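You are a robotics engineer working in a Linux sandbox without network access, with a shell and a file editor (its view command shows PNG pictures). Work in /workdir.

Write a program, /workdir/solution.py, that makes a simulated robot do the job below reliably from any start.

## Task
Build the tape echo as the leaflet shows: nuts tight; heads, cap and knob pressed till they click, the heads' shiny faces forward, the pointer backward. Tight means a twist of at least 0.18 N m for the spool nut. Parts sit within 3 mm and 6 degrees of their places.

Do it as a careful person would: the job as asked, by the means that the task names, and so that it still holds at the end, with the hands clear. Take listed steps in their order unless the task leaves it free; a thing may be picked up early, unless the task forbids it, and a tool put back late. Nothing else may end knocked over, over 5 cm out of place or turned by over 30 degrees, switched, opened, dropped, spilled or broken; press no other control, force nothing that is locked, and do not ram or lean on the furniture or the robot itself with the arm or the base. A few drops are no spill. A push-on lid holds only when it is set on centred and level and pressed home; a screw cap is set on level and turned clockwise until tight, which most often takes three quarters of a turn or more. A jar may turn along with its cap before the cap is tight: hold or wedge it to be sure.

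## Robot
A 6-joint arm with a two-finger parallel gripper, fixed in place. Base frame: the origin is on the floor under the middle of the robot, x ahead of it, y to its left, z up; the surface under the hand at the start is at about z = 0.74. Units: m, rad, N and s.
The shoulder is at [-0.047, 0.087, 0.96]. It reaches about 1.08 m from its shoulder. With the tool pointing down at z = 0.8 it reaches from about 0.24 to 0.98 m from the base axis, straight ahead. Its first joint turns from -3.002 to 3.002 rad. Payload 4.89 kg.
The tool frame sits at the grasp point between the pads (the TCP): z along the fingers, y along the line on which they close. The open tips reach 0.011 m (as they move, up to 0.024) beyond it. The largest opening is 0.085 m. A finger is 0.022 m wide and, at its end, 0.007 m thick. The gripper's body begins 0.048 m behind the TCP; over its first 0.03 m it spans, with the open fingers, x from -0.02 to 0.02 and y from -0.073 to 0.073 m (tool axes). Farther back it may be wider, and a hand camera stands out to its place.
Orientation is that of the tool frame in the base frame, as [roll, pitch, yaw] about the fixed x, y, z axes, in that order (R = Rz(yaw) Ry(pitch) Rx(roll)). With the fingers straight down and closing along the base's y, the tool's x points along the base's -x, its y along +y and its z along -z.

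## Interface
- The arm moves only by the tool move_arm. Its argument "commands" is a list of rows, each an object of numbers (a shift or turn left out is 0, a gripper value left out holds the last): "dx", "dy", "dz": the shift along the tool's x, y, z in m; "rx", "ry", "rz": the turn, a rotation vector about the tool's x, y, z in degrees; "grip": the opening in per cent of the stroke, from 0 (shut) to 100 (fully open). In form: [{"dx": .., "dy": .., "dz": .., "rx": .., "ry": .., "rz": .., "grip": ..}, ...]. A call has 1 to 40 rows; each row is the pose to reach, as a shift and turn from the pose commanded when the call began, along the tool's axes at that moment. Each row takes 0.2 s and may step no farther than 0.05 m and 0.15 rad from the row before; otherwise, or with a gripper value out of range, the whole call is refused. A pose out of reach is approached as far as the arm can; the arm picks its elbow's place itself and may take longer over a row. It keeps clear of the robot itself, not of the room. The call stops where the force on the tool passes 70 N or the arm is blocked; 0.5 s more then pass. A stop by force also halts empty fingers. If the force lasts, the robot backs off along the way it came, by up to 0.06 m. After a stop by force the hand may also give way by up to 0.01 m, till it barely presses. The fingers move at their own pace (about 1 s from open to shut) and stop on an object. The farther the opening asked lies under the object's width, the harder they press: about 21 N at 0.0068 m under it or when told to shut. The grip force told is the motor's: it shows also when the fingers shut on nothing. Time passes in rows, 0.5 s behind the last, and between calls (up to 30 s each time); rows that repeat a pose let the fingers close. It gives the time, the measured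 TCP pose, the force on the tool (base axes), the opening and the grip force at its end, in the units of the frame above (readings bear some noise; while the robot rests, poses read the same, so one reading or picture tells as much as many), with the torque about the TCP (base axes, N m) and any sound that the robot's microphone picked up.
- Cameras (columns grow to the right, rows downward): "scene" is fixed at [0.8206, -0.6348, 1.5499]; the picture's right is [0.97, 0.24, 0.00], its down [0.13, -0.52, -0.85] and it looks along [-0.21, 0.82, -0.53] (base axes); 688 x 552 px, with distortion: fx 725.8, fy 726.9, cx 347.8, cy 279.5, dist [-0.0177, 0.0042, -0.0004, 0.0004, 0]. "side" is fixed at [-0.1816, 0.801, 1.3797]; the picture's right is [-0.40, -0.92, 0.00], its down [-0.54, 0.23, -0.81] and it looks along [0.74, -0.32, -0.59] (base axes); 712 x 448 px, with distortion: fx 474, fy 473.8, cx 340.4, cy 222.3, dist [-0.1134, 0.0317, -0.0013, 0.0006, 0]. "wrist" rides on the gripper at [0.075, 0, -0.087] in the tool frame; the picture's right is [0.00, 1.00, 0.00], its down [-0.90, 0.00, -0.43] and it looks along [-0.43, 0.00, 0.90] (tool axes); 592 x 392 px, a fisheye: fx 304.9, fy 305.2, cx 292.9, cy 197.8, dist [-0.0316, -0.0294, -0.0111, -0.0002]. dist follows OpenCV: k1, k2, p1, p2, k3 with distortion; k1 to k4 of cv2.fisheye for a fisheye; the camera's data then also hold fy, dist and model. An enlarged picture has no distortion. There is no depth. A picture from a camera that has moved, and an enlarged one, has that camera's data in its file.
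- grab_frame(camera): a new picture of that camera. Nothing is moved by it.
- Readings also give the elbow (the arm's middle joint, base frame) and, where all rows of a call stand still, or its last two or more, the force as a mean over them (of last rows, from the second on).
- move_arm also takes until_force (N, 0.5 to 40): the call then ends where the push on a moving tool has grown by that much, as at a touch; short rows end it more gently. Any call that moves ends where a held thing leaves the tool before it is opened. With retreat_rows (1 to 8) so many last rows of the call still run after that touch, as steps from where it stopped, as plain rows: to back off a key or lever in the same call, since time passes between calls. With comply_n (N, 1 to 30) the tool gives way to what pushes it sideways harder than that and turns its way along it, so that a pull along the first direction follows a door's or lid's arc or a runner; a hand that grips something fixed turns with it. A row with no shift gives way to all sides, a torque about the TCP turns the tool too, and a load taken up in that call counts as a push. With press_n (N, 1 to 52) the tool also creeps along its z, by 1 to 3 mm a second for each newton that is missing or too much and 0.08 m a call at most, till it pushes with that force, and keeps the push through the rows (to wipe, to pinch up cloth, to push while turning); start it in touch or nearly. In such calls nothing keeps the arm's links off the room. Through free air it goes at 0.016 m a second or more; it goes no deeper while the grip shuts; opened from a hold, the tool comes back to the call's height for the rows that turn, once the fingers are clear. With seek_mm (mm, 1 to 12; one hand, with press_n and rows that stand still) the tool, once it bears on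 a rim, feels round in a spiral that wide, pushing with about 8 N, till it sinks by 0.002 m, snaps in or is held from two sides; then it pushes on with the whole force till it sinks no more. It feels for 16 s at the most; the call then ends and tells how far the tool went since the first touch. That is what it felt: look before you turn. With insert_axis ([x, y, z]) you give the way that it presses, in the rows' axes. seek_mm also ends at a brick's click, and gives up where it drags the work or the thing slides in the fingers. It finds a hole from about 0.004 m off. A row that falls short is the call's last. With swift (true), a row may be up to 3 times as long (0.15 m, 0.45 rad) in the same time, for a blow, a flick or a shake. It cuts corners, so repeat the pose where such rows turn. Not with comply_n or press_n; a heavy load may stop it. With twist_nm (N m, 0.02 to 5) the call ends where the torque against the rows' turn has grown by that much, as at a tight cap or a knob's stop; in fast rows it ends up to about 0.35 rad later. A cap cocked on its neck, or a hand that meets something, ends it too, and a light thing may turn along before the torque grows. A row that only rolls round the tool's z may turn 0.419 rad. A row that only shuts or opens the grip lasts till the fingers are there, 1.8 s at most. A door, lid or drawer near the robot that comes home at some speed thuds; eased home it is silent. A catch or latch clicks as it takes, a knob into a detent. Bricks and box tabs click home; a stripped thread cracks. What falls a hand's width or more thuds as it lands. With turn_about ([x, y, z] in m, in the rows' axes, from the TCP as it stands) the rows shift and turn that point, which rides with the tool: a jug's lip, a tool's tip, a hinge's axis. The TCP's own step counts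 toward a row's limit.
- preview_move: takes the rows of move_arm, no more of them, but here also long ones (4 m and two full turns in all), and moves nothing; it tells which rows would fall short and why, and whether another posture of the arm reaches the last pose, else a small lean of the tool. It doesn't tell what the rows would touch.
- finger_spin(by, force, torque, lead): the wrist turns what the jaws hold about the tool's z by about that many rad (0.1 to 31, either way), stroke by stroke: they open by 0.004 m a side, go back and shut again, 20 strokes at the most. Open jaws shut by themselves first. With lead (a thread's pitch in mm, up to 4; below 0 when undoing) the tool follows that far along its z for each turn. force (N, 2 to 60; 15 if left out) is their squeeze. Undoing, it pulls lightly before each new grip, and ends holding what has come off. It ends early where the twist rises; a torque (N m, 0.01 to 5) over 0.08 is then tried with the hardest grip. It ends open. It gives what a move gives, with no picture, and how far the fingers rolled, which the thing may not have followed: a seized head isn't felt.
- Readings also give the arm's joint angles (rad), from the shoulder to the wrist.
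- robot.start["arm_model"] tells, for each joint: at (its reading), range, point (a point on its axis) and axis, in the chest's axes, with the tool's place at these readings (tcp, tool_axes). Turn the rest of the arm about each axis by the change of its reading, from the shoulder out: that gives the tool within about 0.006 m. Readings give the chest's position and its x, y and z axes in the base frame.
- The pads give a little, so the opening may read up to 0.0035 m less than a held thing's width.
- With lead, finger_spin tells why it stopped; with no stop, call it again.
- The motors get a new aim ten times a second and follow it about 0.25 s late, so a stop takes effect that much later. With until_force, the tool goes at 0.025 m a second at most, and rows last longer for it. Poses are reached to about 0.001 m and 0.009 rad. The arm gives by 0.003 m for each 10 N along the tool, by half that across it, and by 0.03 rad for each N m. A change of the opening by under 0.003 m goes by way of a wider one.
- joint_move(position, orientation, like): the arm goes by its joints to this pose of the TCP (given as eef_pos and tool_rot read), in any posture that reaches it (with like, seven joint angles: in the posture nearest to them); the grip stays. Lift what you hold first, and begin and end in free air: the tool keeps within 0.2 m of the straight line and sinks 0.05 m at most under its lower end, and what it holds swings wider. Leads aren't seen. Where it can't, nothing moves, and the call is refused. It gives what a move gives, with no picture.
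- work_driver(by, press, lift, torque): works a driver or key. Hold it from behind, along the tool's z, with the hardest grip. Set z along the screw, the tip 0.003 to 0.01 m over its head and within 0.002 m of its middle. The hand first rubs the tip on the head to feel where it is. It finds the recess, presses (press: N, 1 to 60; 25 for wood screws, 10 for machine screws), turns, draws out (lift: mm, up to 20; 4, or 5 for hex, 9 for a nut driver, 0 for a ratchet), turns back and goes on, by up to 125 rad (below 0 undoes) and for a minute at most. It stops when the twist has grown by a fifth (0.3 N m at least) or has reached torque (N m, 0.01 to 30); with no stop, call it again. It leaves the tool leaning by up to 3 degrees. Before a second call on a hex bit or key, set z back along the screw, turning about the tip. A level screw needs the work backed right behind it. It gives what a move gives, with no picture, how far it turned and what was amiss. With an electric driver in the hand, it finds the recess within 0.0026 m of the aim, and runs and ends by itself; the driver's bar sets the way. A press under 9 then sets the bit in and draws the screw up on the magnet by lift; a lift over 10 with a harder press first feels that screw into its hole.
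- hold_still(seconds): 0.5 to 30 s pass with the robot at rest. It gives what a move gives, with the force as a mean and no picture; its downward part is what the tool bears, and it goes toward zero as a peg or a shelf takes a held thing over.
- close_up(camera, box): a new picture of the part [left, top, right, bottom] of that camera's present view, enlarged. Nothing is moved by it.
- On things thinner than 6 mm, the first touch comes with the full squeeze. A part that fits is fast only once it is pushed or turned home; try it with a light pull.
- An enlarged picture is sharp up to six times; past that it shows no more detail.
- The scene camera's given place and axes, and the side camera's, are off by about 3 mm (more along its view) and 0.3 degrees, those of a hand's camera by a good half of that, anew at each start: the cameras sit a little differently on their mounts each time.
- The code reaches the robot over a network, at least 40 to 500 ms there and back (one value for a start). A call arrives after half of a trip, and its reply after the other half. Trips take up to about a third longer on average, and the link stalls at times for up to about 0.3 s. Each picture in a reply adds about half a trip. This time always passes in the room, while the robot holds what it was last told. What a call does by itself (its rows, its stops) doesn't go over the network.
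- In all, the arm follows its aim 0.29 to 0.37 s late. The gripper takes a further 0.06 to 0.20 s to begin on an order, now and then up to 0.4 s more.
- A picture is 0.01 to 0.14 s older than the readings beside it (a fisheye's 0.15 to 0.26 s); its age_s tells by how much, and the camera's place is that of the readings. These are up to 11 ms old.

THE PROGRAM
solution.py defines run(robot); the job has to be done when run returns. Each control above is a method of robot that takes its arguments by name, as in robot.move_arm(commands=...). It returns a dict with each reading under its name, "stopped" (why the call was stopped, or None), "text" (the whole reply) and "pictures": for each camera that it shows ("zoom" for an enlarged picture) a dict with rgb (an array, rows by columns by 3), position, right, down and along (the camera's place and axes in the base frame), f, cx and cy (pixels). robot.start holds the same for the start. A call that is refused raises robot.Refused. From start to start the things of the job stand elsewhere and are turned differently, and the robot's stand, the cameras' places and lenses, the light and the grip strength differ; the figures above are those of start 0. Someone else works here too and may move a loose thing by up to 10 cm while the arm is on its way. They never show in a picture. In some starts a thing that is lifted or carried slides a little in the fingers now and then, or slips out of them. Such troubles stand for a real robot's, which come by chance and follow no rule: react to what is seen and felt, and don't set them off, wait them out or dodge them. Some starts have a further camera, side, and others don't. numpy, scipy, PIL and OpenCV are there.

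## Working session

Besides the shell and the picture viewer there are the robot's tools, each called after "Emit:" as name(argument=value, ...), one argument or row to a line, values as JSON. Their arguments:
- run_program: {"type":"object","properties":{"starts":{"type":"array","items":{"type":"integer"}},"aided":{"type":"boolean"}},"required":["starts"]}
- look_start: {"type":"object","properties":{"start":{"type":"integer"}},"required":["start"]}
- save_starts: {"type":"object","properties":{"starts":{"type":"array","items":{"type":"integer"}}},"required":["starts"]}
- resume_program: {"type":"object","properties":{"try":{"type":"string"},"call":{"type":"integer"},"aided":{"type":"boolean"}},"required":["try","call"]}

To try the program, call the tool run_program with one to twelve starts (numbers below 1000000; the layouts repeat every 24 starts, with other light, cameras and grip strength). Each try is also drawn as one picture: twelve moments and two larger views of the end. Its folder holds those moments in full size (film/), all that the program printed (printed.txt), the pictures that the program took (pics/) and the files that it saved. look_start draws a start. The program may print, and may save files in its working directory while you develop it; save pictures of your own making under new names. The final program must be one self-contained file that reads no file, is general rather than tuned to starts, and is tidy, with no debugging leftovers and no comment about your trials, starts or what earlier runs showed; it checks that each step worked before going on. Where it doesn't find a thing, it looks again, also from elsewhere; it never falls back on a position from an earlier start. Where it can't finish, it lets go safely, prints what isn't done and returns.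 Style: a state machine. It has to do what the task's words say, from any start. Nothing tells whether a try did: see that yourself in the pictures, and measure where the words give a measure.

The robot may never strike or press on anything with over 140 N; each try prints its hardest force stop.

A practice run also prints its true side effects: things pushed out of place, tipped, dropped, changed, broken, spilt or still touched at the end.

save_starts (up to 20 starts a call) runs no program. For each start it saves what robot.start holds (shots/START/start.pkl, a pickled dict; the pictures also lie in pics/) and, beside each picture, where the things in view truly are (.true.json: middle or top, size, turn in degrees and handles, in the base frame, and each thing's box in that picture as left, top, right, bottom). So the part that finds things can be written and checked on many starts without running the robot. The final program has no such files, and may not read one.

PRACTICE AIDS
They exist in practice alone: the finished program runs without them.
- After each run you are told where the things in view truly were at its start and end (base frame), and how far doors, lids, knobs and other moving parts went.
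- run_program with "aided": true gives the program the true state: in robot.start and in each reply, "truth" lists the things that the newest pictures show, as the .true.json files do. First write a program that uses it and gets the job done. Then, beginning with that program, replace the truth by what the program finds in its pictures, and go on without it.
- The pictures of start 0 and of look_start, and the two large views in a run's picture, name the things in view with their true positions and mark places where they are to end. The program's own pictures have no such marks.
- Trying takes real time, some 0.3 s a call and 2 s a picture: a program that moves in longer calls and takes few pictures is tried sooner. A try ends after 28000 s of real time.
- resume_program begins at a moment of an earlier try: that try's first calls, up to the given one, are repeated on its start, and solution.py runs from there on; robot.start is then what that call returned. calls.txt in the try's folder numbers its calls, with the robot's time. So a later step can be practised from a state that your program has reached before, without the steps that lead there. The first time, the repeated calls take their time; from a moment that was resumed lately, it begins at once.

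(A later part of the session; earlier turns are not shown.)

View /tmp/cov3.png

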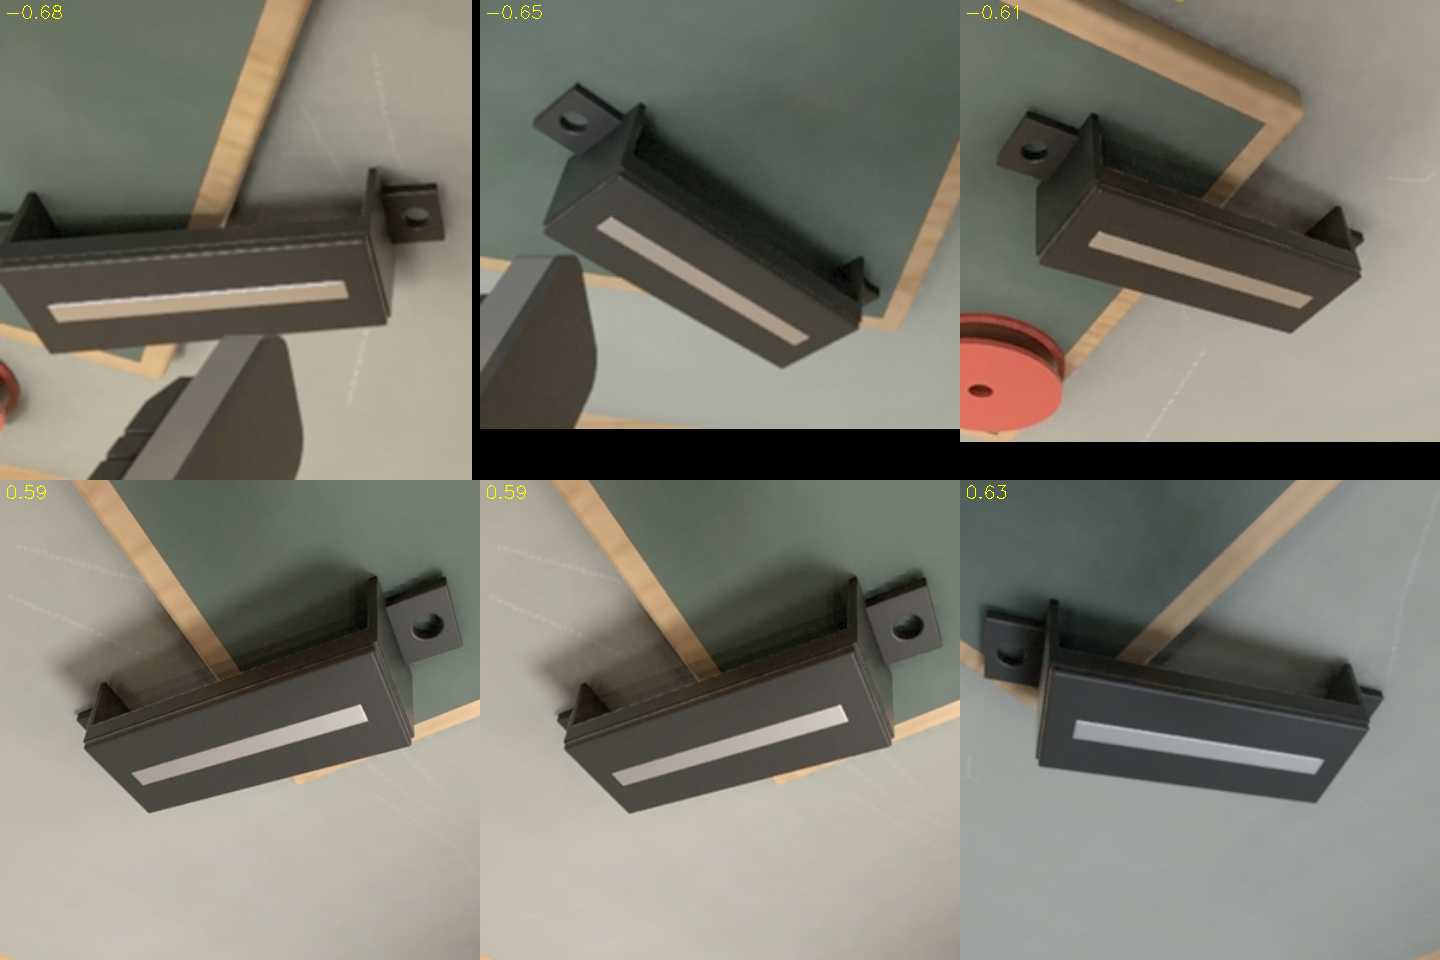

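Emit:
run_program(
  starts=[102,103,104,105,106,107,108,109,110,111,112,113],
)

```text
start 102: the program ran to its end; ended at 902 s after 474 calls; force stops 0; side effects: none; picture: runs/030_start102/film.png
truly, at the start (base frame, m): head cover middle [0.545, 0.84, 0.761], turned 93.0 degrees; guide roller middle [0.832, 0.252, 0.76], turned -66.0 degrees; guide roller middle [0.986, 0.361, 0.748], turned 29.0 degrees; guide roller middle [0.77, 0.231, 0.75], turned 137.0 degrees; capstan sleeve middle [0.87, 0.272, 0.761], turned 90.0 degrees; pinch roller middle [0.602, 0.34, 0.748], turned 9.0 degrees; full spool middle [0.583, 0.682, 0.758], turned -45.0 degrees; empty spool middle [0.968, 0.228, 0.746], turned -82.0 degrees; erase head middle [0.354, 0.594, 0.75], turned 69.0 degrees; record head middle [0.424, 0.762, 0.762], turned 13.0 degrees; play head middle [0.389, 0.625, 0.75], turned -133.0 degrees; roller cap middle [0.6, 0.411, 0.747], turned -166.0 degrees; spool nut middle [0.392, 0.694, 0.758], turned 63.0 degrees; spool nut middle [0.639, 0.282, 0.746], turned 123.0 degrees; speed knob middle [0.92, 0.149, 0.749], turned -15.0 degrees
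truly, at the end (base frame, m): head cover middle [0.627, 0.482, 0.816], turned 135.0 degrees; guide roller middle [0.588, 0.576, 0.814], turned -64.0 degrees; guide roller middle [0.56, 0.529, 0.814], turned 51.0 degrees; guide roller middle [0.746, 0.417, 0.814], turned -99.0 degrees; capstan sleeve middle [0.706, 0.443, 0.815], turned 124.0 degrees; pinch roller middle [0.688, 0.425, 0.814], turned -6.0 degrees; full spool middle [0.653, 0.593, 0.814], turned -59.0 degrees; empty spool middle [0.763, 0.482, 0.814], turned -98.0 degrees; erase head middle [0.606, 0.504, 0.813], turned -45.0 degrees; record head middle [0.627, 0.482, 0.813], turned -45.0 degrees; play head middle [0.648, 0.461, 0.813], turned -45.0 degrees; roller cap middle [0.689, 0.425, 0.831], turned -172.0 degrees; spool nut middle [0.763, 0.482, 0.827], turned -15.0 degrees; spool nut middle [0.653, 0.593, 0.827], turned 168.0 degrees; speed knob middle [0.711, 0.54, 0.815], turned -43.0 degrees; tape echo leaflet middle [0.796, 0.626, 0.888], turned -45.0 degrees
truly, parts that move: sliding door slides from 0 (shut) to 970 (open) mm: 970 at the start, 970 to 970 on the way, 970 at the end

start 103: the program ran to its end; ended at 817 s after 450 calls; force stops 0; side effects: none; picture: runs/030_start103/film.png
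truly, at the start (base frame, m): head cover middle [0.622, 0.41, 0.766], turned -45.0 degrees; guide roller middle [0.927, -0.093, 0.748], turned 175.0 degrees; guide roller middle [0.97, -0.023, 0.76], turned 140.0 degrees; guide roller middle [0.842, -0.005, 0.748], turned 125.0 degrees; capstan sleeve middle [0.87, -0.041, 0.749], turned 159.0 degrees; pinch roller middle [1.059, -0.099, 0.748], turned 51.0 degrees; full spool middle [0.636, 0.529, 0.758], turned 74.0 degrees; empty spool middle [0.705, 0.029, 0.746], turned 38.0 degrees; erase head middle [0.757, 0.403, 0.762], turned 80.0 degrees; record head middle [0.745, 0.509, 0.75], turned 120.0 degrees; play head middle [0.704, 0.113, 0.75], turned -9.0 degrees; roller cap middle [0.912, 0.001, 0.759], turned 111.0 degrees; spool nut middle [0.537, 0.426, 0.758], turned -143.0 degrees; spool nut middle [0.923, 0.054, 0.758], turned -110.0 degrees; speed knob middle [1.01, -0.158, 0.749], turned -173.0 degrees
truly, at the end (base frame, m): head cover middle [0.77, 0.2, 0.816], turned -45.0 degrees; guide roller middle [0.702, 0.247, 0.814], turned 158.0 degrees; guide roller middle [0.729, 0.294, 0.814], turned -137.0 degrees; guide roller middle [0.888, 0.135, 0.814], turned 126.0 degrees; capstan sleeve middle [0.848, 0.161, 0.815], turned 169.0 degrees; pinch roller middle [0.83, 0.143, 0.814], turned 17.0 degrees; full spool middle [0.794, 0.31, 0.814], turned 39.0 degrees; empty spool middle [0.904, 0.2, 0.814], turned 3.0 degrees; erase head middle [0.748, 0.221, 0.813], turned -45.0 degrees; record head middle [0.769, 0.2, 0.813], turned -45.0 degrees; play head middle [0.79, 0.179, 0.813], turned -45.0 degrees; roller cap middle [0.83, 0.143, 0.831], turned 106.0 degrees; spool nut middle [0.794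, 0.311, 0.827], turned -172.0 degrees; spool nut middle [0.905, 0.2, 0.827], turned -117.0 degrees; speed knob middle [0.852, 0.258, 0.815], turned -46.0 degrees; tape echo leaflet middle [0.937, 0.343, 0.888], turned -45.0 degrees
truly, parts that move: sliding door slides from 0 (shut) to 970 (open) mm: 970 at the start, 970 to 970 on the way, 970 at the end

start 104: the program ran to its end; ended at 897 s after 506 calls; force stops 0; side effects: none; picture: runs/030_start104/film.png
truly, at the start (base frame, m): head cover middle [0.487, 0.781, 0.761], turned 38.0 degrees; guide roller middle [0.809, 0.13, 0.75], turned -33.0 degrees; guide roller middle [0.843, 0.382, 0.76], turned 33.0 degrees; guide roller middle [0.779, 0.105, 0.748], turned -29.0 degrees; capstan sleeve middle [0.851, 0.304, 0.761], turned 32.0 degrees; pinch roller middle [0.607, 0.312, 0.748], turned 9.0 degrees; full spool middle [0.548, 0.647, 0.758], turned -45.0 degrees; empty spool middle [0.548, 0.249, 0.746], turned 43.0 degrees; erase head middle [0.482, 0.623, 0.762], turned 78.0 degrees; record head middle [0.302, 0.614, 0.75], turned 123.0 degrees; play head middle [0.383, 0.674, 0.762], turned -174.0 degrees; roller cap middle [0.945, 0.341, 0.747], turned -112.0 degrees; spool nut middle [0.515, 0.598, 0.758], turned 151.0 degrees; spool nut middle [0.911, 0.367, 0.746], turned -42.0 degrees; speed knob middle [0.827, 0.24, 0.761], turned 166.0 degrees; tape echo deck middle [0.64, 0.47, 0.793], turned -45.0 degrees
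truly, at the end (base frame, m): head cover middle [0.593, 0.447, 0.816], turned -45.0 degrees; guide roller middle [0.711, 0.382, 0.814], turned 64.0 degrees; guide roller middle [0.525, 0.493, 0.814], turned 40.0 degrees; guide roller middle [0.552, 0.539, 0.814], turned -23.0 degrees; capstan sleeve middle [0.671, 0.406, 0.815], turned 65.0 degrees; pinch roller middle [0.653, 0.389, 0.814], turned -6.0 degrees; full spool middle [0.617, 0.557, 0.814], turned -60.0 degrees; empty spool middle [0.728, 0.446, 0.814], turned 41.0 degrees; erase head middle [0.57, 0.468, 0.813], turned -45.0 degrees; record head middle [0.592, 0.447, 0.813], turned -45.0 degrees; play head middle [0.613, 0.425, 0.813], turned -46.0 degrees; roller cap middle [0.653, 0.389, 0.831], turned -38.0 degrees; spool nut middle [0.727, 0.447, 0.827], turned 116.0 degrees; spool nut middle [0.617, 0.557, 0.827], turned -51.0 degrees; speed knob middle [0.675, 0.505, 0.815], turned -46.0 degrees; tape echo leaflet middle [0.753, 0.603, 0.888], turned -44.0 degrees
truly, parts that move: sliding door slides from 0 (shut) to 970 (open) mm: 970 at the start, 970 to 970 on the way, 970 at the end

start 105: the program ran to its end; ended at 1009 s after 433 calls; force stops 0; side effects: none; picture: runs/030_start105/film.png
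truly, at the start (base frame, m): head cover middle [0.481, 0.552, 0.766], turned -45.0 degrees; guide roller middle [0.958, 0.296, 0.748], turned -170.0 degrees; guide roller middle [0.689, 0.162, 0.75], turned -74.0 degrees; guide roller middle [0.785, 0.197, 0.76], turned -78.0 degrees; capstan sleeve middle [0.976, 0.208, 0.761], turned 10.0 degrees; pinch roller middle [0.851, 0.161, 0.76], turned -3.0 degrees; full spool middle [0.583, 0.541, 0.758], turned -45.0 degrees; empty spool middle [0.883, 0.226, 0.758], turned -58.0 degrees; erase head middle [0.629, 0.209, 0.75], turned -176.0 degrees; record head middle [0.397, 0.51, 0.762], turned -89.0 degrees; play head middle [0.346, 0.522, 0.75], turned -160.0 degrees; roller cap middle [0.753, 0.09, 0.747], turned -170.0 degrees; spool nut middle [0.504, 0.616, 0.758], turned 56.0 degrees; spool nut middle [0.95, 0.073, 0.746], turned 43.0 degrees; speed knob middle [0.908, 0.028, 0.749], turned 38.0 degrees; cd case middle [0.218, 0.888, 1.252], turned -45.0 degrees
truly, at the end (base frame, m): head cover middle [0.627, 0.341, 0.816], turned -45.0 degrees; guide roller middle [0.56, 0.389, 0.814], turned -115.0 degrees; guide roller middle [0.745, 0.277, 0.814], turned 141.0 degrees; guide roller middle [0.587, 0.435, 0.814], turned -74.0 degrees; capstan sleeve middle [0.706, 0.302, 0.815], turned 29.0 degrees; pinch roller middle [0.688, 0.285, 0.814], turned -9.0 degrees; full spool middle [0.652, 0.452, 0.814], turned -59.0 degrees; empty spool middle [0.762, 0.341, 0.814], turned -63.0 degrees; erase head middle [0.605, 0.363, 0.813], turned -45.0 degrees; record head middle [0.627, 0.342, 0.813], turned -45.0 degrees; play head middle [0.648, 0.32, 0.813], turned -45.0 degrees; roller cap middle [0.688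, 0.284, 0.831], turned -147.0 degrees; spool nut middle [0.762, 0.342, 0.827], turned -24.0 degrees; spool nut middle [0.652, 0.452, 0.827], turned 20.0 degrees; speed knob middle [0.71, 0.4, 0.815], turned -45.0 degrees; tape echo deck middle [0.675, 0.364, 0.793], turned -45.0 degrees
truly, parts that move: sliding door slides from 0 (shut) to 970 (open) mm: 970 at the start, 970 to 970 on the way, 970 at the end

start 106: the program ran to its end; ended at 893 s after 483 calls; force stops 0; side effects: none; picture: runs/030_start106/film.png
truly, at the start (base frame, m): head cover middle [0.31, 0.664, 0.761], turned -46.0 degrees; guide roller middle [0.786, 0.217, 0.76], turned -2.0 degrees; guide roller middle [0.867, 0.156, 0.748], turned -139.0 degrees; guide roller middle [0.667, 0.213, 0.748], turned -105.0 degrees; capstan sleeve middle [0.919, 0.165, 0.749], turned -134.0 degrees; pinch roller middle [0.935, 0.231, 0.756], turned 106.0 degrees; full spool middle [0.476, 0.698, 0.758], turned -134.0 degrees; empty spool middle [0.793, 0.297, 0.758], turned 126.0 degrees; erase head middle [0.424, 0.767, 0.762], turned 31.0 degrees; record head middle [0.52, 0.383, 0.75], turned -9.0 degrees; play head middle [0.401, 0.663, 0.762], turned 3.0 degrees; roller cap middle [0.966, 0.351, 0.747], turned 112.0 degrees; spool nut middle [0.507, 0.818, 0.746], turned -156.0 degrees; spool nut middle [0.938, 0.313, 0.758], turned -69.0 degrees; speed knob middle [0.6, 0.337, 0.749], turned -38.0 degrees; tape echo deck middle [0.64, 0.47, 0.793], turned -45.0 degrees
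truly, at the end (base frame, m): head cover middle [0.592, 0.449, 0.816], turned -45.0 degrees; guide roller middle [0.525, 0.495, 0.814], turned -8.0 degrees; guide roller middle [0.552, 0.541, 0.814], turned -129.0 degrees; guide roller middle [0.71, 0.383, 0.814], turned -99.0 degrees; capstan sleeve middle [0.671, 0.409, 0.815], turned -90.0 degrees; pinch roller middle [0.653, 0.39, 0.814], turned 85.0 degrees; full spool middle [0.617, 0.559, 0.814], turned -139.0 degrees; empty spool middle [0.728, 0.448, 0.814], turned 131.0 degrees; erase head middle [0.57, 0.469, 0.813], turned -45.0 degrees; record head middle [0.592, 0.448, 0.813], turned -45.0 degrees; play head middle [0.613, 0.427, 0.813], turned -45.0 degrees; roller cap middle [0.653, 0.391, 0.831], turned 57.0 degrees; spool nut middle [0.617, 0.558, 0.827], turned 149.0 degrees; spool nut middle [0.727, 0.448, 0.827], turned -20.0 degrees; speed knob middle [0.675, 0.506, 0.815], turned -44.0 degrees; tape echo leaflet middle [0.761, 0.591, 0.888], turned -45.0 degrees
truly, parts that move: sliding door slides from 0 (shut) to 970 (open) mm: 970 at the start, 970 to 970 on the way, 970 at the end

start 107: the program ran to its end; ended at 782 s after 400 calls; force stops 0; side effects: none; picture: runs/030_start107/film.png
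truly, at the start (base frame, m): head cover middle [0.753, -0.389, 0.761], turned 2.0 degrees; guide roller middle [0.253, -0.759, 0.76], turned 121.0 degrees; guide roller middle [0.271, -0.655, 0.76], turned 146.0 degrees; guide roller middle [0.328, -0.836, 0.748], turned -153.0 degrees; capstan sleeve middle [0.202, -0.593, 0.749], turned -132.0 degrees; pinch roller middle [0.255, -0.531, 0.748], turned 4.0 degrees; full spool middle [0.619, -0.208, 0.758], turned 179.0 degrees; empty spool middle [0.093, -0.637, 0.746], turned 177.0 degrees; erase head middle [0.632, -0.418, 0.762], turned -72.0 degrees; record head middle [0.342, -0.413, 0.75], turned 17.0 degrees; play head middle [0.622, -0.372, 0.762], turned -1.0 degrees; roller cap middle [0.312, -0.685, 0.759], turned 54.0 degrees; spool nut middle [0.678, -0.256, 0.758], turned 148.0 degrees; spool nut middle [0.139, -0.749, 0.758], turned 11.0 degrees; speed knob middle [0.173, -0.825, 0.749], turned 55.0 degrees; tape echo deck middle [0.435, -0.534, 0.793], turned -135.0 degrees
truly, at the end (base frame, m): head cover middle [0.412, -0.485, 0.816], turned 45.0 degrees; guide roller middle [0.505, -0.446, 0.814], turned 169.0 degrees; guide roller middle [0.346, -0.604, 0.814], turned 153.0 degrees; guide roller middle [0.458, -0.418, 0.814], turned -69.0 degrees; capstan sleeve middle [0.373, -0.565, 0.815], turned -116.0 degrees; pinch roller middle [0.355, -0.546, 0.814], turned -22.0 degrees; full spool middle [0.523, -0.511, 0.814], turned 174.0 degrees; empty spool middle [0.412, -0.621, 0.814], turned -129.0 degrees; erase head middle [0.433, -0.464, 0.813], turned -135.0 degrees; record head middle [0.412, -0.485, 0.813], turned -135.0 degrees; play head middle [0.391, -0.507, 0.813], turned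 -135.0 degrees; roller cap middle [0.355, -0.547, 0.831], turned 69.0 degrees; spool nut middle [0.522, -0.511, 0.827], turned 118.0 degrees; spool nut middle [0.412, -0.621, 0.827], turned -6.0 degrees; speed knob middle [0.47, -0.569, 0.815], turned -136.0 degrees; tape echo leaflet middle [0.556, -0.654, 0.888], turned -135.0 degrees
truly, parts that move: sliding door slides from 0 (shut) to 970 (open) mm: 970 at the start, 970 to 970 on the way, 970 at the end

start 108: the program ran to its end; ended at 943 s after 488 calls; force stops 0; side effects: none; picture: runs/030_start108/film.png
truly, at the start (base frame, m): head cover middle [0.279, 0.672, 0.754], turned -60.0 degrees; guide roller middle [0.865, 0.427, 0.748], turned 169.0 degrees; guide roller middle [0.634, 0.262, 0.748], turned 33.0 degrees; guide roller middle [0.929, 0.278, 0.75], turned 25.0 degrees; capstan sleeve middle [0.824, 0.157, 0.749], turned -116.0 degrees; pinch roller middle [0.665, 0.32, 0.76], turned -108.0 degrees; full spool middle [0.421, 0.786, 0.758], turned -67.0 degrees; empty spool middle [0.814, 0.384, 0.758], turned 150.0 degrees; erase head middle [0.505, 0.665, 0.762], turned 11.0 degrees; record head middle [0.285, 0.745, 0.749], turned 76.0 degrees; play head middle [0.457, 0.638, 0.762], turned 132.0 degrees; roller cap middle [0.897, 0.327, 0.759], turned -1.0 degrees; spool nut middle [0.473, 0.725, 0.758], turned -177.0 degrees; spool nut middle [0.876, 0.225, 0.746], turned -121.0 degrees; speed knob middle [0.767, 0.245, 0.761], turned -135.0 degrees
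truly, at the end (base frame, m): head cover middle [0.556, 0.482, 0.816], turned -45.0 degrees; guide roller middle [0.517, 0.576, 0.814], turned -126.0 degrees; guide roller middle [0.49, 0.529, 0.814], turned 28.0 degrees; guide roller middle [0.675, 0.418, 0.814], turned 144.0 degrees; capstan sleeve middle [0.635, 0.443, 0.815], turned -102.0 degrees; pinch roller middle [0.618, 0.426, 0.814], turned 177.0 degrees; full spool middle [0.581, 0.593, 0.814], turned -93.0 degrees; empty spool middle [0.692, 0.482, 0.814], turned 143.0 degrees; erase head middle [0.535, 0.504, 0.813], turned -45.0 degrees; record head middle [0.556, 0.482, 0.813], turned -45.0 degrees; play head middle [0.577, 0.461, 0.813], turned -44.0 degrees; roller cap middle [0.618, 0.425, 0.831], turned 41.0 degrees; spool nut middle [0.692, 0.483, 0.827], turned 64.0 degrees; spool nut middle [0.581, 0.593, 0.827], turned -81.0 degrees; speed knob middle [0.639, 0.541, 0.815], turned -46.0 degrees; tape echo leaflet middle [0.725, 0.626, 0.888], turned -45.0 degrees
truly, parts that move: sliding door slides from 0 (shut) to 970 (open) mm: 970 at the start, 970 to 970 on the way, 970 at the end; iron heat dial turns from 0 (shut) to 270 (open) degrees: 0 at the start, 0 to 0 on the way, 0 at the end

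start 109: the program ran to its end; ended at 784 s after 440 calls; force stops 0; side effects: none; picture: runs/030_start109/film.png
truly, at the start (base frame, m): head cover middle [0.297, 0.727, 0.761], turned -47.0 degrees; guide roller middle [0.767, 0.132, 0.748], turned -26.0 degrees; guide roller middle [0.64, 0.282, 0.748], turned 105.0 degrees; guide roller middle [0.766, 0.313, 0.76], turned -44.0 degrees; capstan sleeve middle [0.724, 0.372, 0.761], turned -138.0 degrees; pinch roller middle [0.881, 0.394, 0.755], turned 23.0 degrees; full spool middle [0.513, 0.682, 0.758], turned -45.0 degrees; empty spool middle [0.788, 0.386, 0.758], turned 145.0 degrees; erase head middle [0.472, 0.614, 0.762], turned -127.0 degrees; record head middle [0.281, 0.597, 0.75], turned 111.0 degrees; play head middle [0.308, 0.633, 0.75], turned -124.0 degrees; roller cap middle [0.895, 0.249, 0.747], turned -172.0 degrees; spool nut middle [0.411, 0.699, 0.758], turned 73.0 degrees; spool nut middle [0.677, 0.308, 0.758], turned -126.0 degrees; speed knob middle [0.694, 0.198, 0.749], turned 129.0 degrees
truly, at the end (base frame, m): head cover middle [0.557, 0.482, 0.816], turned -45.0 degrees; guide roller middle [0.49, 0.529, 0.814], turned -29.0 degrees; guide roller middle [0.516, 0.576, 0.814], turned 150.0 degrees; guide roller middle [0.675, 0.417, 0.814], turned -41.0 degrees; capstan sleeve middle [0.636, 0.442, 0.815], turned -113.0 degrees; pinch roller middle [0.617, 0.425, 0.814], turned 52.0 degrees; full spool middle [0.582, 0.592, 0.814], turned -50.0 degrees; empty spool middle [0.692, 0.482, 0.814], turned 159.0 degrees; erase head middle [0.535, 0.503, 0.813], turned -46.0 degrees; record head middle [0.556, 0.482, 0.813], turned -45.0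 degrees; play head middle [0.577, 0.461, 0.813], turned -45.0 degrees; roller cap middle [0.618, 0.425, 0.831], turned -106.0 degrees; spool nut middle [0.692, 0.482, 0.827], turned -52.0 degrees; spool nut middle [0.582, 0.593, 0.827], turned -122.0 degrees; speed knob middle [0.64, 0.54, 0.815], turned -47.0 degrees; tape echo deck middle [0.604, 0.505, 0.793], turned -45.0 degrees
truly, parts that move: sliding door slides from 0 (shut) to 970 (open) mm: 970 at the start, 970 to 970 on the way, 970 at the end

start 110: the program ran to its end; ended at 846 s after 468 calls; force stops 0; side effects: none; picture: runs/030_start110/film.png
truly, at the start (base frame, m): head cover middle [0.448, 0.629, 0.761], turned 60.0 degrees; guide roller middle [0.639, 0.371, 0.748], turned 87.0 degrees; guide roller middle [1.007, 0.147, 0.748], turned 166.0 degrees; guide roller middle [0.837, 0.231, 0.76], turned -74.0 degrees; capstan sleeve middle [1.078, 0.229, 0.749], turned -148.0 degrees; pinch roller middle [0.958, 0.066, 0.748], turned -81.0 degrees; full spool middle [0.622, 0.574, 0.758], turned 160.0 degrees; empty spool middle [0.899, 0.313, 0.758], turned -24.0 degrees; erase head middle [0.625, 0.757, 0.75], turned -38.0 degrees; record head middle [0.623, 0.326, 0.75], turned 31.0 degrees; play head middle [0.554, 0.61, 0.762], turned 2.0 degrees; roller cap middle [0.731, 0.259, 0.747], turned -76.0 degrees; spool nut middle [0.554, 0.718, 0.758], turned -19.0 degrees; spool nut middle [0.931, 0.136, 0.758], turned -106.0 degrees; speed knob middle [0.844, 0.171, 0.755], turned 47.0 degrees
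truly, at the end (base frame, m): head cover middle [0.698, 0.411, 0.816], turned -45.0 degrees; guide roller middle [0.632, 0.458, 0.814], turned 62.0 degrees; guide roller middle [0.658, 0.504, 0.814], turned 140.0 degrees; guide roller middle [0.817, 0.347, 0.814], turned -71.0 degrees; capstan sleeve middle [0.777, 0.372, 0.815], turned -54.0 degrees; pinch roller middle [0.759, 0.355, 0.814], turned -57.0 degrees; full spool middle [0.723, 0.521, 0.814], turned 164.0 degrees; empty spool middle [0.834, 0.411, 0.814], turned -10.0 degrees; erase head middle [0.676, 0.433, 0.813], turned -45.0 degrees; record head middle [0.698, 0.412, 0.813], turned -45.0 degrees; play head middle [0.719, 0.39, 0.813], turned -45.0 degrees; roller cap middle [0.759, 0.354, 0.831], turned -60.0 degrees; spool nut middle [0.833, 0.412, 0.827], turned -86.0 degrees; spool nut middle [0.723, 0.522, 0.827], turned -125.0 degrees; speed knob middle [0.781, 0.47, 0.815], turned -44.0 degrees; tape echo deck middle [0.746, 0.434, 0.793], turned -45.0 degrees
truly, parts that move: sliding door slides from 0 (shut) to 970 (open) mm: 970 at the start, 970 to 970 on the way, 970 at the end; iron heat dial turns from 0 (shut) to 270 (open) degrees: 0 at the start, 0 to 0 on the way, 0 at the end

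start 111: the program ran to its end; ended at 739 s after 419 calls; force stops 0; side effects: none; picture: runs/030_start111/film.png
truly, at the start (base frame, m): head cover middle [0.31, 0.653, 0.761], turned 4.0 degrees; guide roller middle [0.93, 0.174, 0.748], turned -8.0 degrees; guide roller middle [0.537, 0.397, 0.748], turned 19.0 degrees; guide roller middle [0.595, 0.339, 0.748], turned 152.0 degrees; capstan sleeve middle [0.727, 0.266, 0.761], turned 29.0 degrees; pinch roller middle [0.95, 0.34, 0.748], turned 90.0 degrees; full spool middle [0.548, 0.647, 0.758], turned -45.0 degrees; empty spool middle [0.813, 0.289, 0.758], turned 71.0 degrees; erase head middle [0.567, 0.304, 0.75], turned -131.0 degrees; record head middle [0.491, 0.75, 0.762], turned 31.0 degrees; play head middle [0.358, 0.742, 0.751], turned -130.0 degrees; roller cap middle [0.938, 0.275, 0.759], turned -110.0 degrees; spool nut middle [0.514, 0.801, 0.746], turned -75.0 degrees; spool nut middle [0.864, 0.186, 0.758], turned -119.0 degrees; speed knob middle [0.661, 0.244, 0.749], turned 109.0 degrees; tape echo deck middle [0.64, 0.47, 0.793], turned -45.0 degrees
truly, at the end (base frame, m): head cover middle [0.591, 0.448, 0.816], turned -45.0 degrees; guide roller middle [0.71, 0.383, 0.814], turned 47.0 degrees; guide roller middle [0.551, 0.541, 0.814], turned 12.0 degrees; guide roller middle [0.524, 0.495, 0.814], turned 126.0 degrees; capstan sleeve middle [0.67, 0.409, 0.815], turned 35.0 degrees; pinch roller middle [0.653, 0.391, 0.814], turned 65.0 degrees; full spool middle [0.616, 0.559, 0.814], turned -49.0 degrees; empty spool middle [0.726, 0.448, 0.814], turned 74.0 degrees; erase head middle [0.57, 0.469, 0.813], turned -45.0 degrees; record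 head middle [0.591, 0.448, 0.813], turned -44.0 degrees; play head middle [0.612, 0.427, 0.813], turned -45.0 degrees; roller cap middle [0.653, 0.391, 0.831], turned -45.0 degrees; spool nut middle [0.616, 0.558, 0.827], turned -162.0 degrees; spool nut middle [0.727, 0.448, 0.827], turned -103.0 degrees; speed knob middle [0.674, 0.506, 0.815], turned -45.0 degrees; tape echo deck middle [0.639, 0.471, 0.793], turned -45.0 degrees
truly, parts that move: sliding door slides from 0 (shut) to 970 (open) mm: 970 at the start, 970 to 970 on the way, 970 at the end

start 112: the program ran to its end; ended at 790 s after 440 calls; force stops 0; side effects: none; picture: runs/030_start112/film.png
truly, at the start (base frame, m): head cover middle [0.368, 0.697, 0.766], turned 47.0 degrees; guide roller middle [0.892, 0.305, 0.76], turned -105.0 degrees; guide roller middle [0.828, 0.139, 0.748], turned 86.0 degrees; guide roller middle [0.469, 0.421, 0.748], turned -132.0 degrees; capstan sleeve middle [0.884, 0.372, 0.761], turned 18.0 degrees; pinch roller middle [0.662, 0.321, 0.76], turned 179.0 degrees; full spool middle [0.446, 0.781, 0.758], turned -154.0 degrees; empty spool middle [0.877, 0.207, 0.746], turned -152.0 degrees; erase head middle [0.431, 0.58, 0.762], turned -45.0 degrees; record head middle [0.293, 0.704, 0.762], turned 139.0 degrees; play head middle [0.544, 0.687, 0.762], turned -62.0 degrees; roller cap middle [0.771, 0.23, 0.759], turned -9.0 degrees; spool nut middle [0.482, 0.619, 0.758], turned 13.0 degrees; spool nut middle [0.699, 0.264, 0.758], turned 43.0 degrees; speed knob middle [0.559, 0.38, 0.749], turned -108.0 degrees
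truly, at the end (base frame, m): head cover middle [0.557, 0.484, 0.816], turned -45.0 degrees; guide roller middle [0.517, 0.576, 0.814], turned -82.0 degrees; guide roller middle [0.49, 0.53, 0.814], turned 78.0 degrees; guide roller middle [0.676, 0.418, 0.814], turned -116.0 degrees; capstan sleeve middle [0.637, 0.443, 0.815], turned 33.0 degrees; pinch roller middle [0.618, 0.426, 0.814], turned -116.0 degrees; full spool middle [0.582, 0.594, 0.814], turned -149.0 degrees; empty spool middle [0.693, 0.483, 0.814], turned -146.0 degrees; erase head middle [0.536, 0.504, 0.813], turned -45.0 degrees; record head middle [0.557, 0.483, 0.813], turned -45.0 degrees; play head middle [0.578, 0.462, 0.813], turned -45.0 degrees; roller cap middle [0.618, 0.426, 0.831], turned -3.0 degrees; spool nut middle [0.693, 0.483, 0.827], turned -3.0 degrees; spool nut middle [0.582, 0.593, 0.827], turned 76.0 degrees; speed knob middle [0.64, 0.541, 0.815], turned -47.0 degrees; tape echo leaflet middle [0.725, 0.626, 0.888], turned -45.0 degrees
truly, parts that move: sliding door slides from 0 (shut) to 970 (open) mm: 970 at the start, 970 to 970 on the way, 970 at the end

start 113: the program ran to its end; ended at 1038 s after 480 calls; force stops 0; side effects: none; picture: runs/030_start113/film.png
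truly, at the start (base frame, m): head cover middle [0.421, 0.673, 0.761], turned 148.0 degrees; guide roller middle [0.979, 0.247, 0.76], turned 131.0 degrees; guide roller middle [0.84, 0.078, 0.748], turned -140.0 degrees; guide roller middle [0.869, 0.309, 0.76], turned 162.0 degrees; capstan sleeve middle [0.961, 0.121, 0.749], turned 40.0 degrees; pinch roller middle [0.986, 0.319, 0.748], turned -112.0 degrees; full spool middle [0.535, 0.774, 0.746], turned 126.0 degrees; empty spool middle [0.691, 0.185, 0.746], turned 72.0 degrees; erase head middle [0.484, 0.718, 0.762], turned -165.0 degrees; record head middle [0.35, 0.662, 0.749], turned -156.0 degrees; play head middle [0.532, 0.651, 0.762], turned 54.0 degrees; roller cap middle [0.933, 0.258, 0.759], turned -5.0 degrees; spool nut middle [0.375, 0.588, 0.758], turned 168.0 degrees; spool nut middle [0.895, 0.112, 0.746], turned -29.0 degrees; speed knob middle [0.764, 0.122, 0.749], turned -156.0 degrees; tape echo deck middle [0.675, 0.435, 0.793], turned -45.0 degrees
truly, at the end (base frame, m): head cover middle [0.628, 0.413, 0.816], turned 135.0 degrees; guide roller middle [0.747, 0.348, 0.814], turned 85.0 degrees; guide roller middle [0.588, 0.506, 0.814], turned -134.0 degrees; guide roller middle [0.561, 0.459, 0.814], turned 147.0 degrees; capstan sleeve middle [0.707, 0.373, 0.815], turned 114.0 degrees; pinch roller middle [0.689, 0.355, 0.814], turned -87.0 degrees; full spool middle [0.653, 0.523, 0.814], turned 120.0 degrees; empty spool middle [0.764, 0.412, 0.814], turned 116.0 degrees; erase head middle [0.606, 0.434, 0.813], turned -45.0 degrees; record head middle [0.627, 0.413, 0.813], turned -45.0 degrees; play head middle [0.649, 0.391, 0.813], turned -45.0 degrees; roller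 cap middle [0.689, 0.355, 0.831], turned -10.0 degrees; spool nut middle [0.763, 0.413, 0.827], turned 84.0 degrees; spool nut middle [0.653, 0.523, 0.827], turned -46.0 degrees; speed knob middle [0.711, 0.471, 0.815], turned -46.0 degrees; tape echo leaflet middle [0.796, 0.555, 0.888], turned -45.0 degrees
truly, parts that move: sliding door slides from 0 (shut) to 970 (open) mm: 970 at the start, 970 to 970 on the way, 970 at the end
```

```bash
cd /workdir; for s in $(seq 102 113); do echo -n "$s[$(cat runs/030_start$s/printed.txt | head -3)] "; done; echo; cat src/30_bench.py src/60_world.py; cat dev/hooks.py
```

```text
102[] 103[] 104[] 105[] 106[] 107[] 108[] 109[] 110[] 111[] 112[] 113[] 


# ---------------------------------------------------------------- the work place
# All in mm in the deck's frame: origin in the middle of its top plate, x to the right, y backward, z up.

TABLE_Z, BOARD_Z = -62, -50
PLATE_HEIGHT = 0.74 - TABLE_Z * MM
HEAD_X = (-48, -18, 12)
GUIDE_POSTS = ((-98, -64), (-112, -12), (112, -12))
CAPSTAN, PINCH_POST, SPINDLES, SHAFT = (66, -22), (66, -47), ((-78, 46), (78, 46)), (0, 50)

DECK_MARKS = Shape(lines=[rectangle(0, 0, 264, 174)] + [rectangle(x, -50, 22, 26) for x in HEAD_X], step=3)
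POSTS = Shape([(3, 0, 26, *at) for at in (*GUIDE_POSTS, CAPSTAN)] + [(3, 0, 31, *PINCH_POST), (3, 0, 12, *SHAFT)]
              + [(5.6, 0, 3.7, *at) for at in (*GUIDE_POSTS, CAPSTAN, PINCH_POST)]
              + [(17, 0, 5, *at) for at in SPINDLES] + [(4, 0, 32, *at) for at in SPINDLES]
              + [(3, 0, 13.5, x, -50) for x in (-71, 35)]
              + [(1.75, 0, 8.3, x, y) for x in HEAD_X for y in (-55, -45)], step=3)
BENCH = Shape(boxes=[((-135, -90, -120), (135, 90, 0)), ((-370, -105, -120), (370, 105, BOARD_Z)),
                     ((-600, -370, -120), (600, 225, TABLE_Z))], edged=False)
LEVELS = [Shape(boxes=[box / MM], edged=False) for box in BENCH.boxes[1:]]
ROOM = Shape([(25, TABLE_Z, 1200, x, 170) for x in (-590, 590)],
             [((-1500, 225, -100), (1500, 500, 1200)), ((-1200, -300, -100), (-610, 225, 1200))], edged=False)
LEAFLET = Shape(boxes=[((-212, 0, 0), (212, 120, 310))], edged=False)
LEAFLET_FOOT = Pose(np.array([0, 119, TABLE_Z]) * MM, turn([-12 * DEG, 0, 0]))


def find_deck(view):
    """The deck's pose by its row of red, yellow and green squares, or None."""
    red, green, blue = np.moveaxis(view.tone, -1, 0)
    spots = []
    for mask in (red - green > 0.5, (green - blue > 0.5) & (np.abs(red - green - 0.15) < 0.25),
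                 (green - red > 0.2) & (green - blue > 0.1)):
        _, _, stats, middles = cv2.connectedComponentsWithStats(mask.astype(np.uint8))
        spots.append(view.on_level(middles[1:][stats[1:, cv2.CC_STAT_AREA] > 10], PLATE_HEIGHT))
    best, deck = 0.3, None
    for left, right in itertools.product(spots[0], spots[2]):
        middle = (left + right) / 2
        if abs(norm(right - left) - 60 * MM) < 12 * MM and (norm(spots[1] - middle) < 10 * MM).any():
            R = spin(heading(right - left))
            pose = fit(DECK_MARKS, Pose(middle - R @ [HEAD_X[1] * MM, -50 * MM, 0], R), [view],
                       np.array([12, 10, 8, 6, 4, 3, 2, 2]) * MM, np.array([0, 0, 1, 1e3, 1e3, 0]))
            score, _ = support(DECK_MARKS, pose, [view], 1.2 * MM)
            if score > best:
                best, deck = score, Pose(pose.p, spin(heading(pose.R[:, 0])))
    return deck


def floor_under(deck, points):
    """The height of the table, the board or the deck's plate under points."""
    local = deck.local(points)
    level = np.full(local.shape[:-1], TABLE_Z * MM)
    for low, high in BENCH.boxes[1::-1]:
        level[((local[..., :2] > low[:2]) & (local[..., :2] < high[:2])).all(-1)] = high[2]
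    return deck.p[2] + level


def on_bench(deck, points, margin):
    """Tells which points lie over the table and clear of the leaflet."""
    x, y, _ = np.moveaxis(deck.local(points), -1, 0) / MM
    free = LEAFLET.distance((deck @ LEAFLET_FOOT).local(points)) > margin
    return free & (np.abs(x) < 570) & (y > -365) & (y < 227)


# ---------------------------------------------------------------- room to move

FAR = 0.03
SIGHT = turn([0, -9 * DEG, 0]) @ UP
# The height of a way over the plate, and how far to the front it goes from its start and from its goal.
DETOURS = [(-1, 0, 0), (0.07, 0, 0), (0.1, 0, 0), (0.14, 0, 0), (0.14, 0.06, 0.06), (0.14, 0.15, 0), (0.14, 0, 0.15),
           (0.2, 0.12, 0.12), (0.25, 0.25, 0.25)]


class World:
    """The deck's place and the things on the bench; finds ways for the arm that touch none of them."""

    def __init__(self, kinematics, deck):
        self.kinematics = kinematics
        self.deck = deck
        self.loose, self.fitted = [], []

    def at(self, x, y, z):
        """A point given in mm in the deck's frame."""
        return self.deck(np.array([x, y, z]) * MM)

    def fixtures(self):
        return [(BENCH, self.deck), (POSTS, self.deck), (LEAFLET, self.deck @ LEAFLET_FOOT), (ROOM, self.deck)]

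    def bodies(self, without=None):
        return self.fixtures() + [(part.kind.shape, part.pose) for part in self.loose + self.fitted
                                  if part is not without]

    def room(self, centres, radii, without=None):
        """The least gap between balls (..., balls, 3) and the things around, up to FAR."""
        points, radii = centres.reshape(-1, 3), np.broadcast_to(radii, centres.shape[:-1]).ravel()
        lows, highs = points.T - radii - FAR, points.T + radii + FAR
        gaps = np.full(len(points), FAR)
        for shape, pose in self.bodies(without):
            corners = pose(shape.corners)
            low, high = corners.min(0), corners.max(0)
            near = np.flatnonzero((lows[2] < high[2]) & (lows[0] < high[0]) & (highs[0] > low[0])
                                  & (lows[1] < high[1]) & (highs[1] > low[1]))
            if len(near):
                gaps[near] = np.minimum(gaps[near], shape.distance(pose.local(points[near])) - radii[near])
        return gaps.reshape(centres.shape[:-1]).min(-1)

    def clearance(self, p, R, balls, without=None):
        """The room left by the arm and the hand's balls at many tool poses; -1 where out of reach."""
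        q = self.kinematics.solve(p, R)
        reached = self.kinematics.allows(q)
        result = np.full(len(p), -1.0)
        centres = p[reached, None] + balls[:, :3] @ R[reached].swapaxes(1, 2)
        result[reached] = np.minimum(self.room(centres, balls[:, 3], without),
                                     self.room(self.kinematics.chain(q[reached])[2], 0.07))
        return result

    def raised(self, pose, height, forward):
        """The pose lifted to a height over the plate, taken to the front and drawn in until it is in reach."""
        p = pose.p + UP * max(0.0, self.deck.p[2] + height - pose.p[2]) - forward * self.deck.R[:, 1]
        home = unit((self.kinematics.base - p) * (1, 1, 0))
        for pull in np.arange(0, 0.4, 0.015):
            if self.kinematics.allows(self.kinematics.solve(p + pull * home, pose.R), 0.22):
                return Pose(p + pull * home, pose.R)
        return pose

    def route(self, start, goal, balls, without=None):
        """Poses that lead clear of everything from the start to the goal, or None."""
        for height, leaving, coming in DETOURS:
            first, second = self.raised(start, height, leaving), self.raised(goal, height, coming)
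            if not np.isfinite([self.kinematics.solve(end.p, end.R) for end in (first, second)]).all():
                continue
            way = self.kinematics.sweep(first, second)
            if norm(first.p - start.p) > MM:
                way = straight(start, first, 0.03) + [first] + way
            if norm(second.p - goal.p) > MM:
                way = way + [second] + straight(second, goal, 0.03)
            fine = [start] + [pose for a, b in zip([start] + way, way) for pose in straight(a, b, 0.012)]
            p, R = np.array([pose.p for pose in fine]), np.array([pose.R for pose in fine])
            room = self.clearance(p, R, balls, without)
            wanted = np.minimum(room[0] + 0.25 * norm(p - p[0]), room[-1] + 0.25 * norm(p - p[-1]))
            if room[-1] > 0 and (room >= np.minimum(wanted, 0.014) - MM).all():
                return way
        return None

    def viewpoints(self, point, distance, side, q, balls):
        """Tool poses from which the hand's camera sees a point from about that side, the best first."""
        pitches = np.array([-23, -9, 5, 18, 32, 45]) * DEG
        R = attitude(np.arange(0, 360, 15)[:, None] * DEG, pitches).reshape(-1, 3, 3)
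        eyes = point - distance * R @ SIGHT
        p = eyes - R @ CAMERA.p
        good = self.clearance(p, R, balls) > 0.02
        for shape, pose in self.fixtures()[::2]:
            good &= ~shape.blocks(pose.local(point + 0 * eyes + 0.01 * UP), pose.local(eyes))
        cost = 5 * norm(unit(eyes - point) - unit(side)) + 0.4 * np.abs(self.kinematics.solve(p, R) - q).max(-1)
        return [Pose(p[i], R[i]) for i in np.argsort(cost) if good[i]]


# ======== practice-only logging
import pickle, time, traceback
class Log:
    f=None; pk=None; job=None; truth={}; t0=time.time(); n=0; state=''; t=0
def say(*a):
    if Log.f is None: Log.f=open('log.txt','w')
    print(*a,file=Log.f,flush=True)
def keep(**d):
    if Log.pk is None: Log.pk=open('log.pkl','wb')
    pickle.dump(d,Log.pk); Log.pk.flush()
def PP(p): return None if p is None else (p.p,p.R)
def mm(v,n=1): return np.round(np.asarray(v)*1000,n).tolist()
def show(part):
    w=Log.job.world; m=part.middle(); s=part.lie.name[:4]+' %s sc %.2f w %.3f at %s tilt %.1f yaw %.1f'%(part.kind.name,part.score,part.weight,mm(w.deck.local(m)),part.pose.tilt()/DEG,heading(w.deck.R.T@part.pose.R[:,0])/DEG)
    T=[t for t in Log.truth if t['name']==part.kind.name]
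    if T:
        t=min(T,key=lambda t:norm(m-t['centre'])); s+=' | err %s true tilt %s yaw %.0f'%(mm(m-t['centre']),t['tilt'],wrap(t['yaw']*DEG-heading(w.deck.R[:,0]))/DEG)
    return s
class Spy:
    def __init__(s,robot): s.r=robot; s.start=robot.start; s.Refused=robot.Refused
    def __getattr__(s,name):
        def call(**kw):
            try: r=getattr(s.r,name)(**kw)
            except s.Refused as e: say('    REFUSED',name,e); print('REFUSED',Log.state,str(e)[:200]); raise
            if r.get('truth'): Log.truth=r['truth']
            if 'eef_pos' in r:
                Log.t=r['t']; w=Log.job.world; p=np.array(r['eef_pos']); o={k:(len(v) if k=='commands' else np.round(v,2).tolist()) for k,v in kw.items()}
                extra=[l[:110] for l in r['text'].split('\n') if not l.startswith(('joint','elbow','chest','truth','tool_rot','eef','ft_f','torque','finger_gap','gripper','t:','mean force'))]
                say('    %.1f'%r['t'],name[:5],*['%s=%s'%(k[:5],v) for k,v in o.items()],'->',mm(w.deck.local(p) if w else p),'F',r.get('mean force',r['ft_force']),'Tz',r['torque'][2],'gap %.1f'%(r['finger_gap']*1000),'g',r['gripper_force'],'q6 %.2f'%r['joint angles'][6],' | '.join(extra))
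            elif 'zoom' in r['pictures']: Log.pic=r['pictures']['zoom']
            return r
        return call
def _wrap(owner,name,after):
    f=owner[name] if isinstance(owner,dict) else getattr(owner,name)
    def g(*a,**k):
        r=f(*a,**k); after(r,*a,**k); return r
    owner.__setitem__(name,g) if isinstance(owner,dict) else setattr(owner,name,g)
def _pic(view,job,point,radius,*a,**k):
    Log.n+=1; view.n=Log.n; w=job.world
    keep(what='pic',n=Log.n,state=Log.state,t=Log.t,pic=dict(Log.pic,rgb=cv2.imencode('.jpg',Log.pic['rgb'],[cv2.IMWRITE_JPEG_QUALITY,97])[1]),tool=PP(job.arm.pose),gap=job.arm.gap,mount=PP(job.mount),white=job.white,deck=PP(w.deck),point=point,truth=Log.truth,
         hold=PP(job.hold),part=job.part and (job.part.kind.name,PP(job.part.pose)),seat=job.seat and SEATS.index(job.seat),loose=[(p.kind.name,PP(p.pose)) for p in w.loose],fitted=[(p.kind.name,PP(p.pose)) for p in w.fitted])
    say('    picture',Log.n)
def _res(tag,part):
    say('  ',tag,show(part)); keep(what='fit',n=Log.n,tag=tag,kind=part.kind.name,pose=PP(part.pose),score=part.score)
_wrap(Job,'picture',_pic)
_wrap(globals(),'find_parts',lambda r,*a,**k:[_res('found',p) for p in r])
_wrap(globals(),'on_post',lambda r,*a,**k:_res('on_post',r))
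def _hand(r,kind,tool,hold,view):
    _res('in_hand',r); h=tool.inverse()@r.pose; say('     change',mm(h(kind.shape.middle)-hold(kind.shape.middle)),(turn_of(h.R@hold.R.T)/DEG).round(1).tolist())
_wrap(globals(),'in_hand',_hand)
_wrap(globals(),'find_strays',lambda r,*a,**k:[_res('stray',p) for p in r])
def _rec(r,kinds,*a,**k):
    if Log.state.startswith('INSPECT') and a[-1]==0.8: [_res('recognise',p) for p in r[:2]]
_wrap(globals(),'recognise',_rec)
_wrap(globals(),'refit',lambda r,*a:[_res('fresh',p) for p in r[:1] if Log.state.startswith('PICK')])
_wrap(globals(),'calibrate',lambda r,*a:say('   calibrated',r[1].p.round(4),round(heading(r[1].R[:,0])/DEG,2),mm(r[2].p),mm(turn_of(r[2].R)),round(r[0],2)))
def _grasps(f):
    def g(world,part,*a,**k):
        for x in f(world,part,*a,**k):
            say('   grasp direct',x.direct,'askew',a[-1],'tool tilt %.0f'%(np.arccos(min(1,-x.tool.R[2,2]))/DEG),'tip',mm(x.hold.inverse()(UP*tip_depth(x.width))),'width',mm(x.width),'open',mm(x.opening),'goal',mm(world.deck.local(x.tool.p))); yield x
    return g
grasps=_grasps(grasps)
def run(robot):
    job=Log.job=Job(Spy(robot)); trace=[]
    for st in State:
        if st is not State.END:
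            def wrapped(f=getattr(job,st.name.lower()),st=st):
                Log.state='%s %s'%(st.name,job.seat.kind.name if job.seat else ''); say(Log.state,'[real %.0f s, robot %.0f s]'%(time.time()-Log.t0,Log.t))
                if st is State.CHOOSE: trace.append('|')
                else: trace.append(st.name[:3].lower() if st.name in 'INSPECT PICK CARRY INSERT CHECK'.split() else st.name)
                if time.time()-Log.t0>3300: print('PRACTICE CUT'); return State.END
                return f()
            setattr(job,st.name.lower(),wrapped)
    if 'prepare' in globals(): prepare(job,robot)
    try: job.run()
    except Exception: print(traceback.format_exc()[-900:]); say(traceback.format_exc())
    print(' '.join(trace).replace('ins pic car ins che','.').replace(' | ',' ')[-700:],'real %.0f s'%(time.time()-Log.t0))
```

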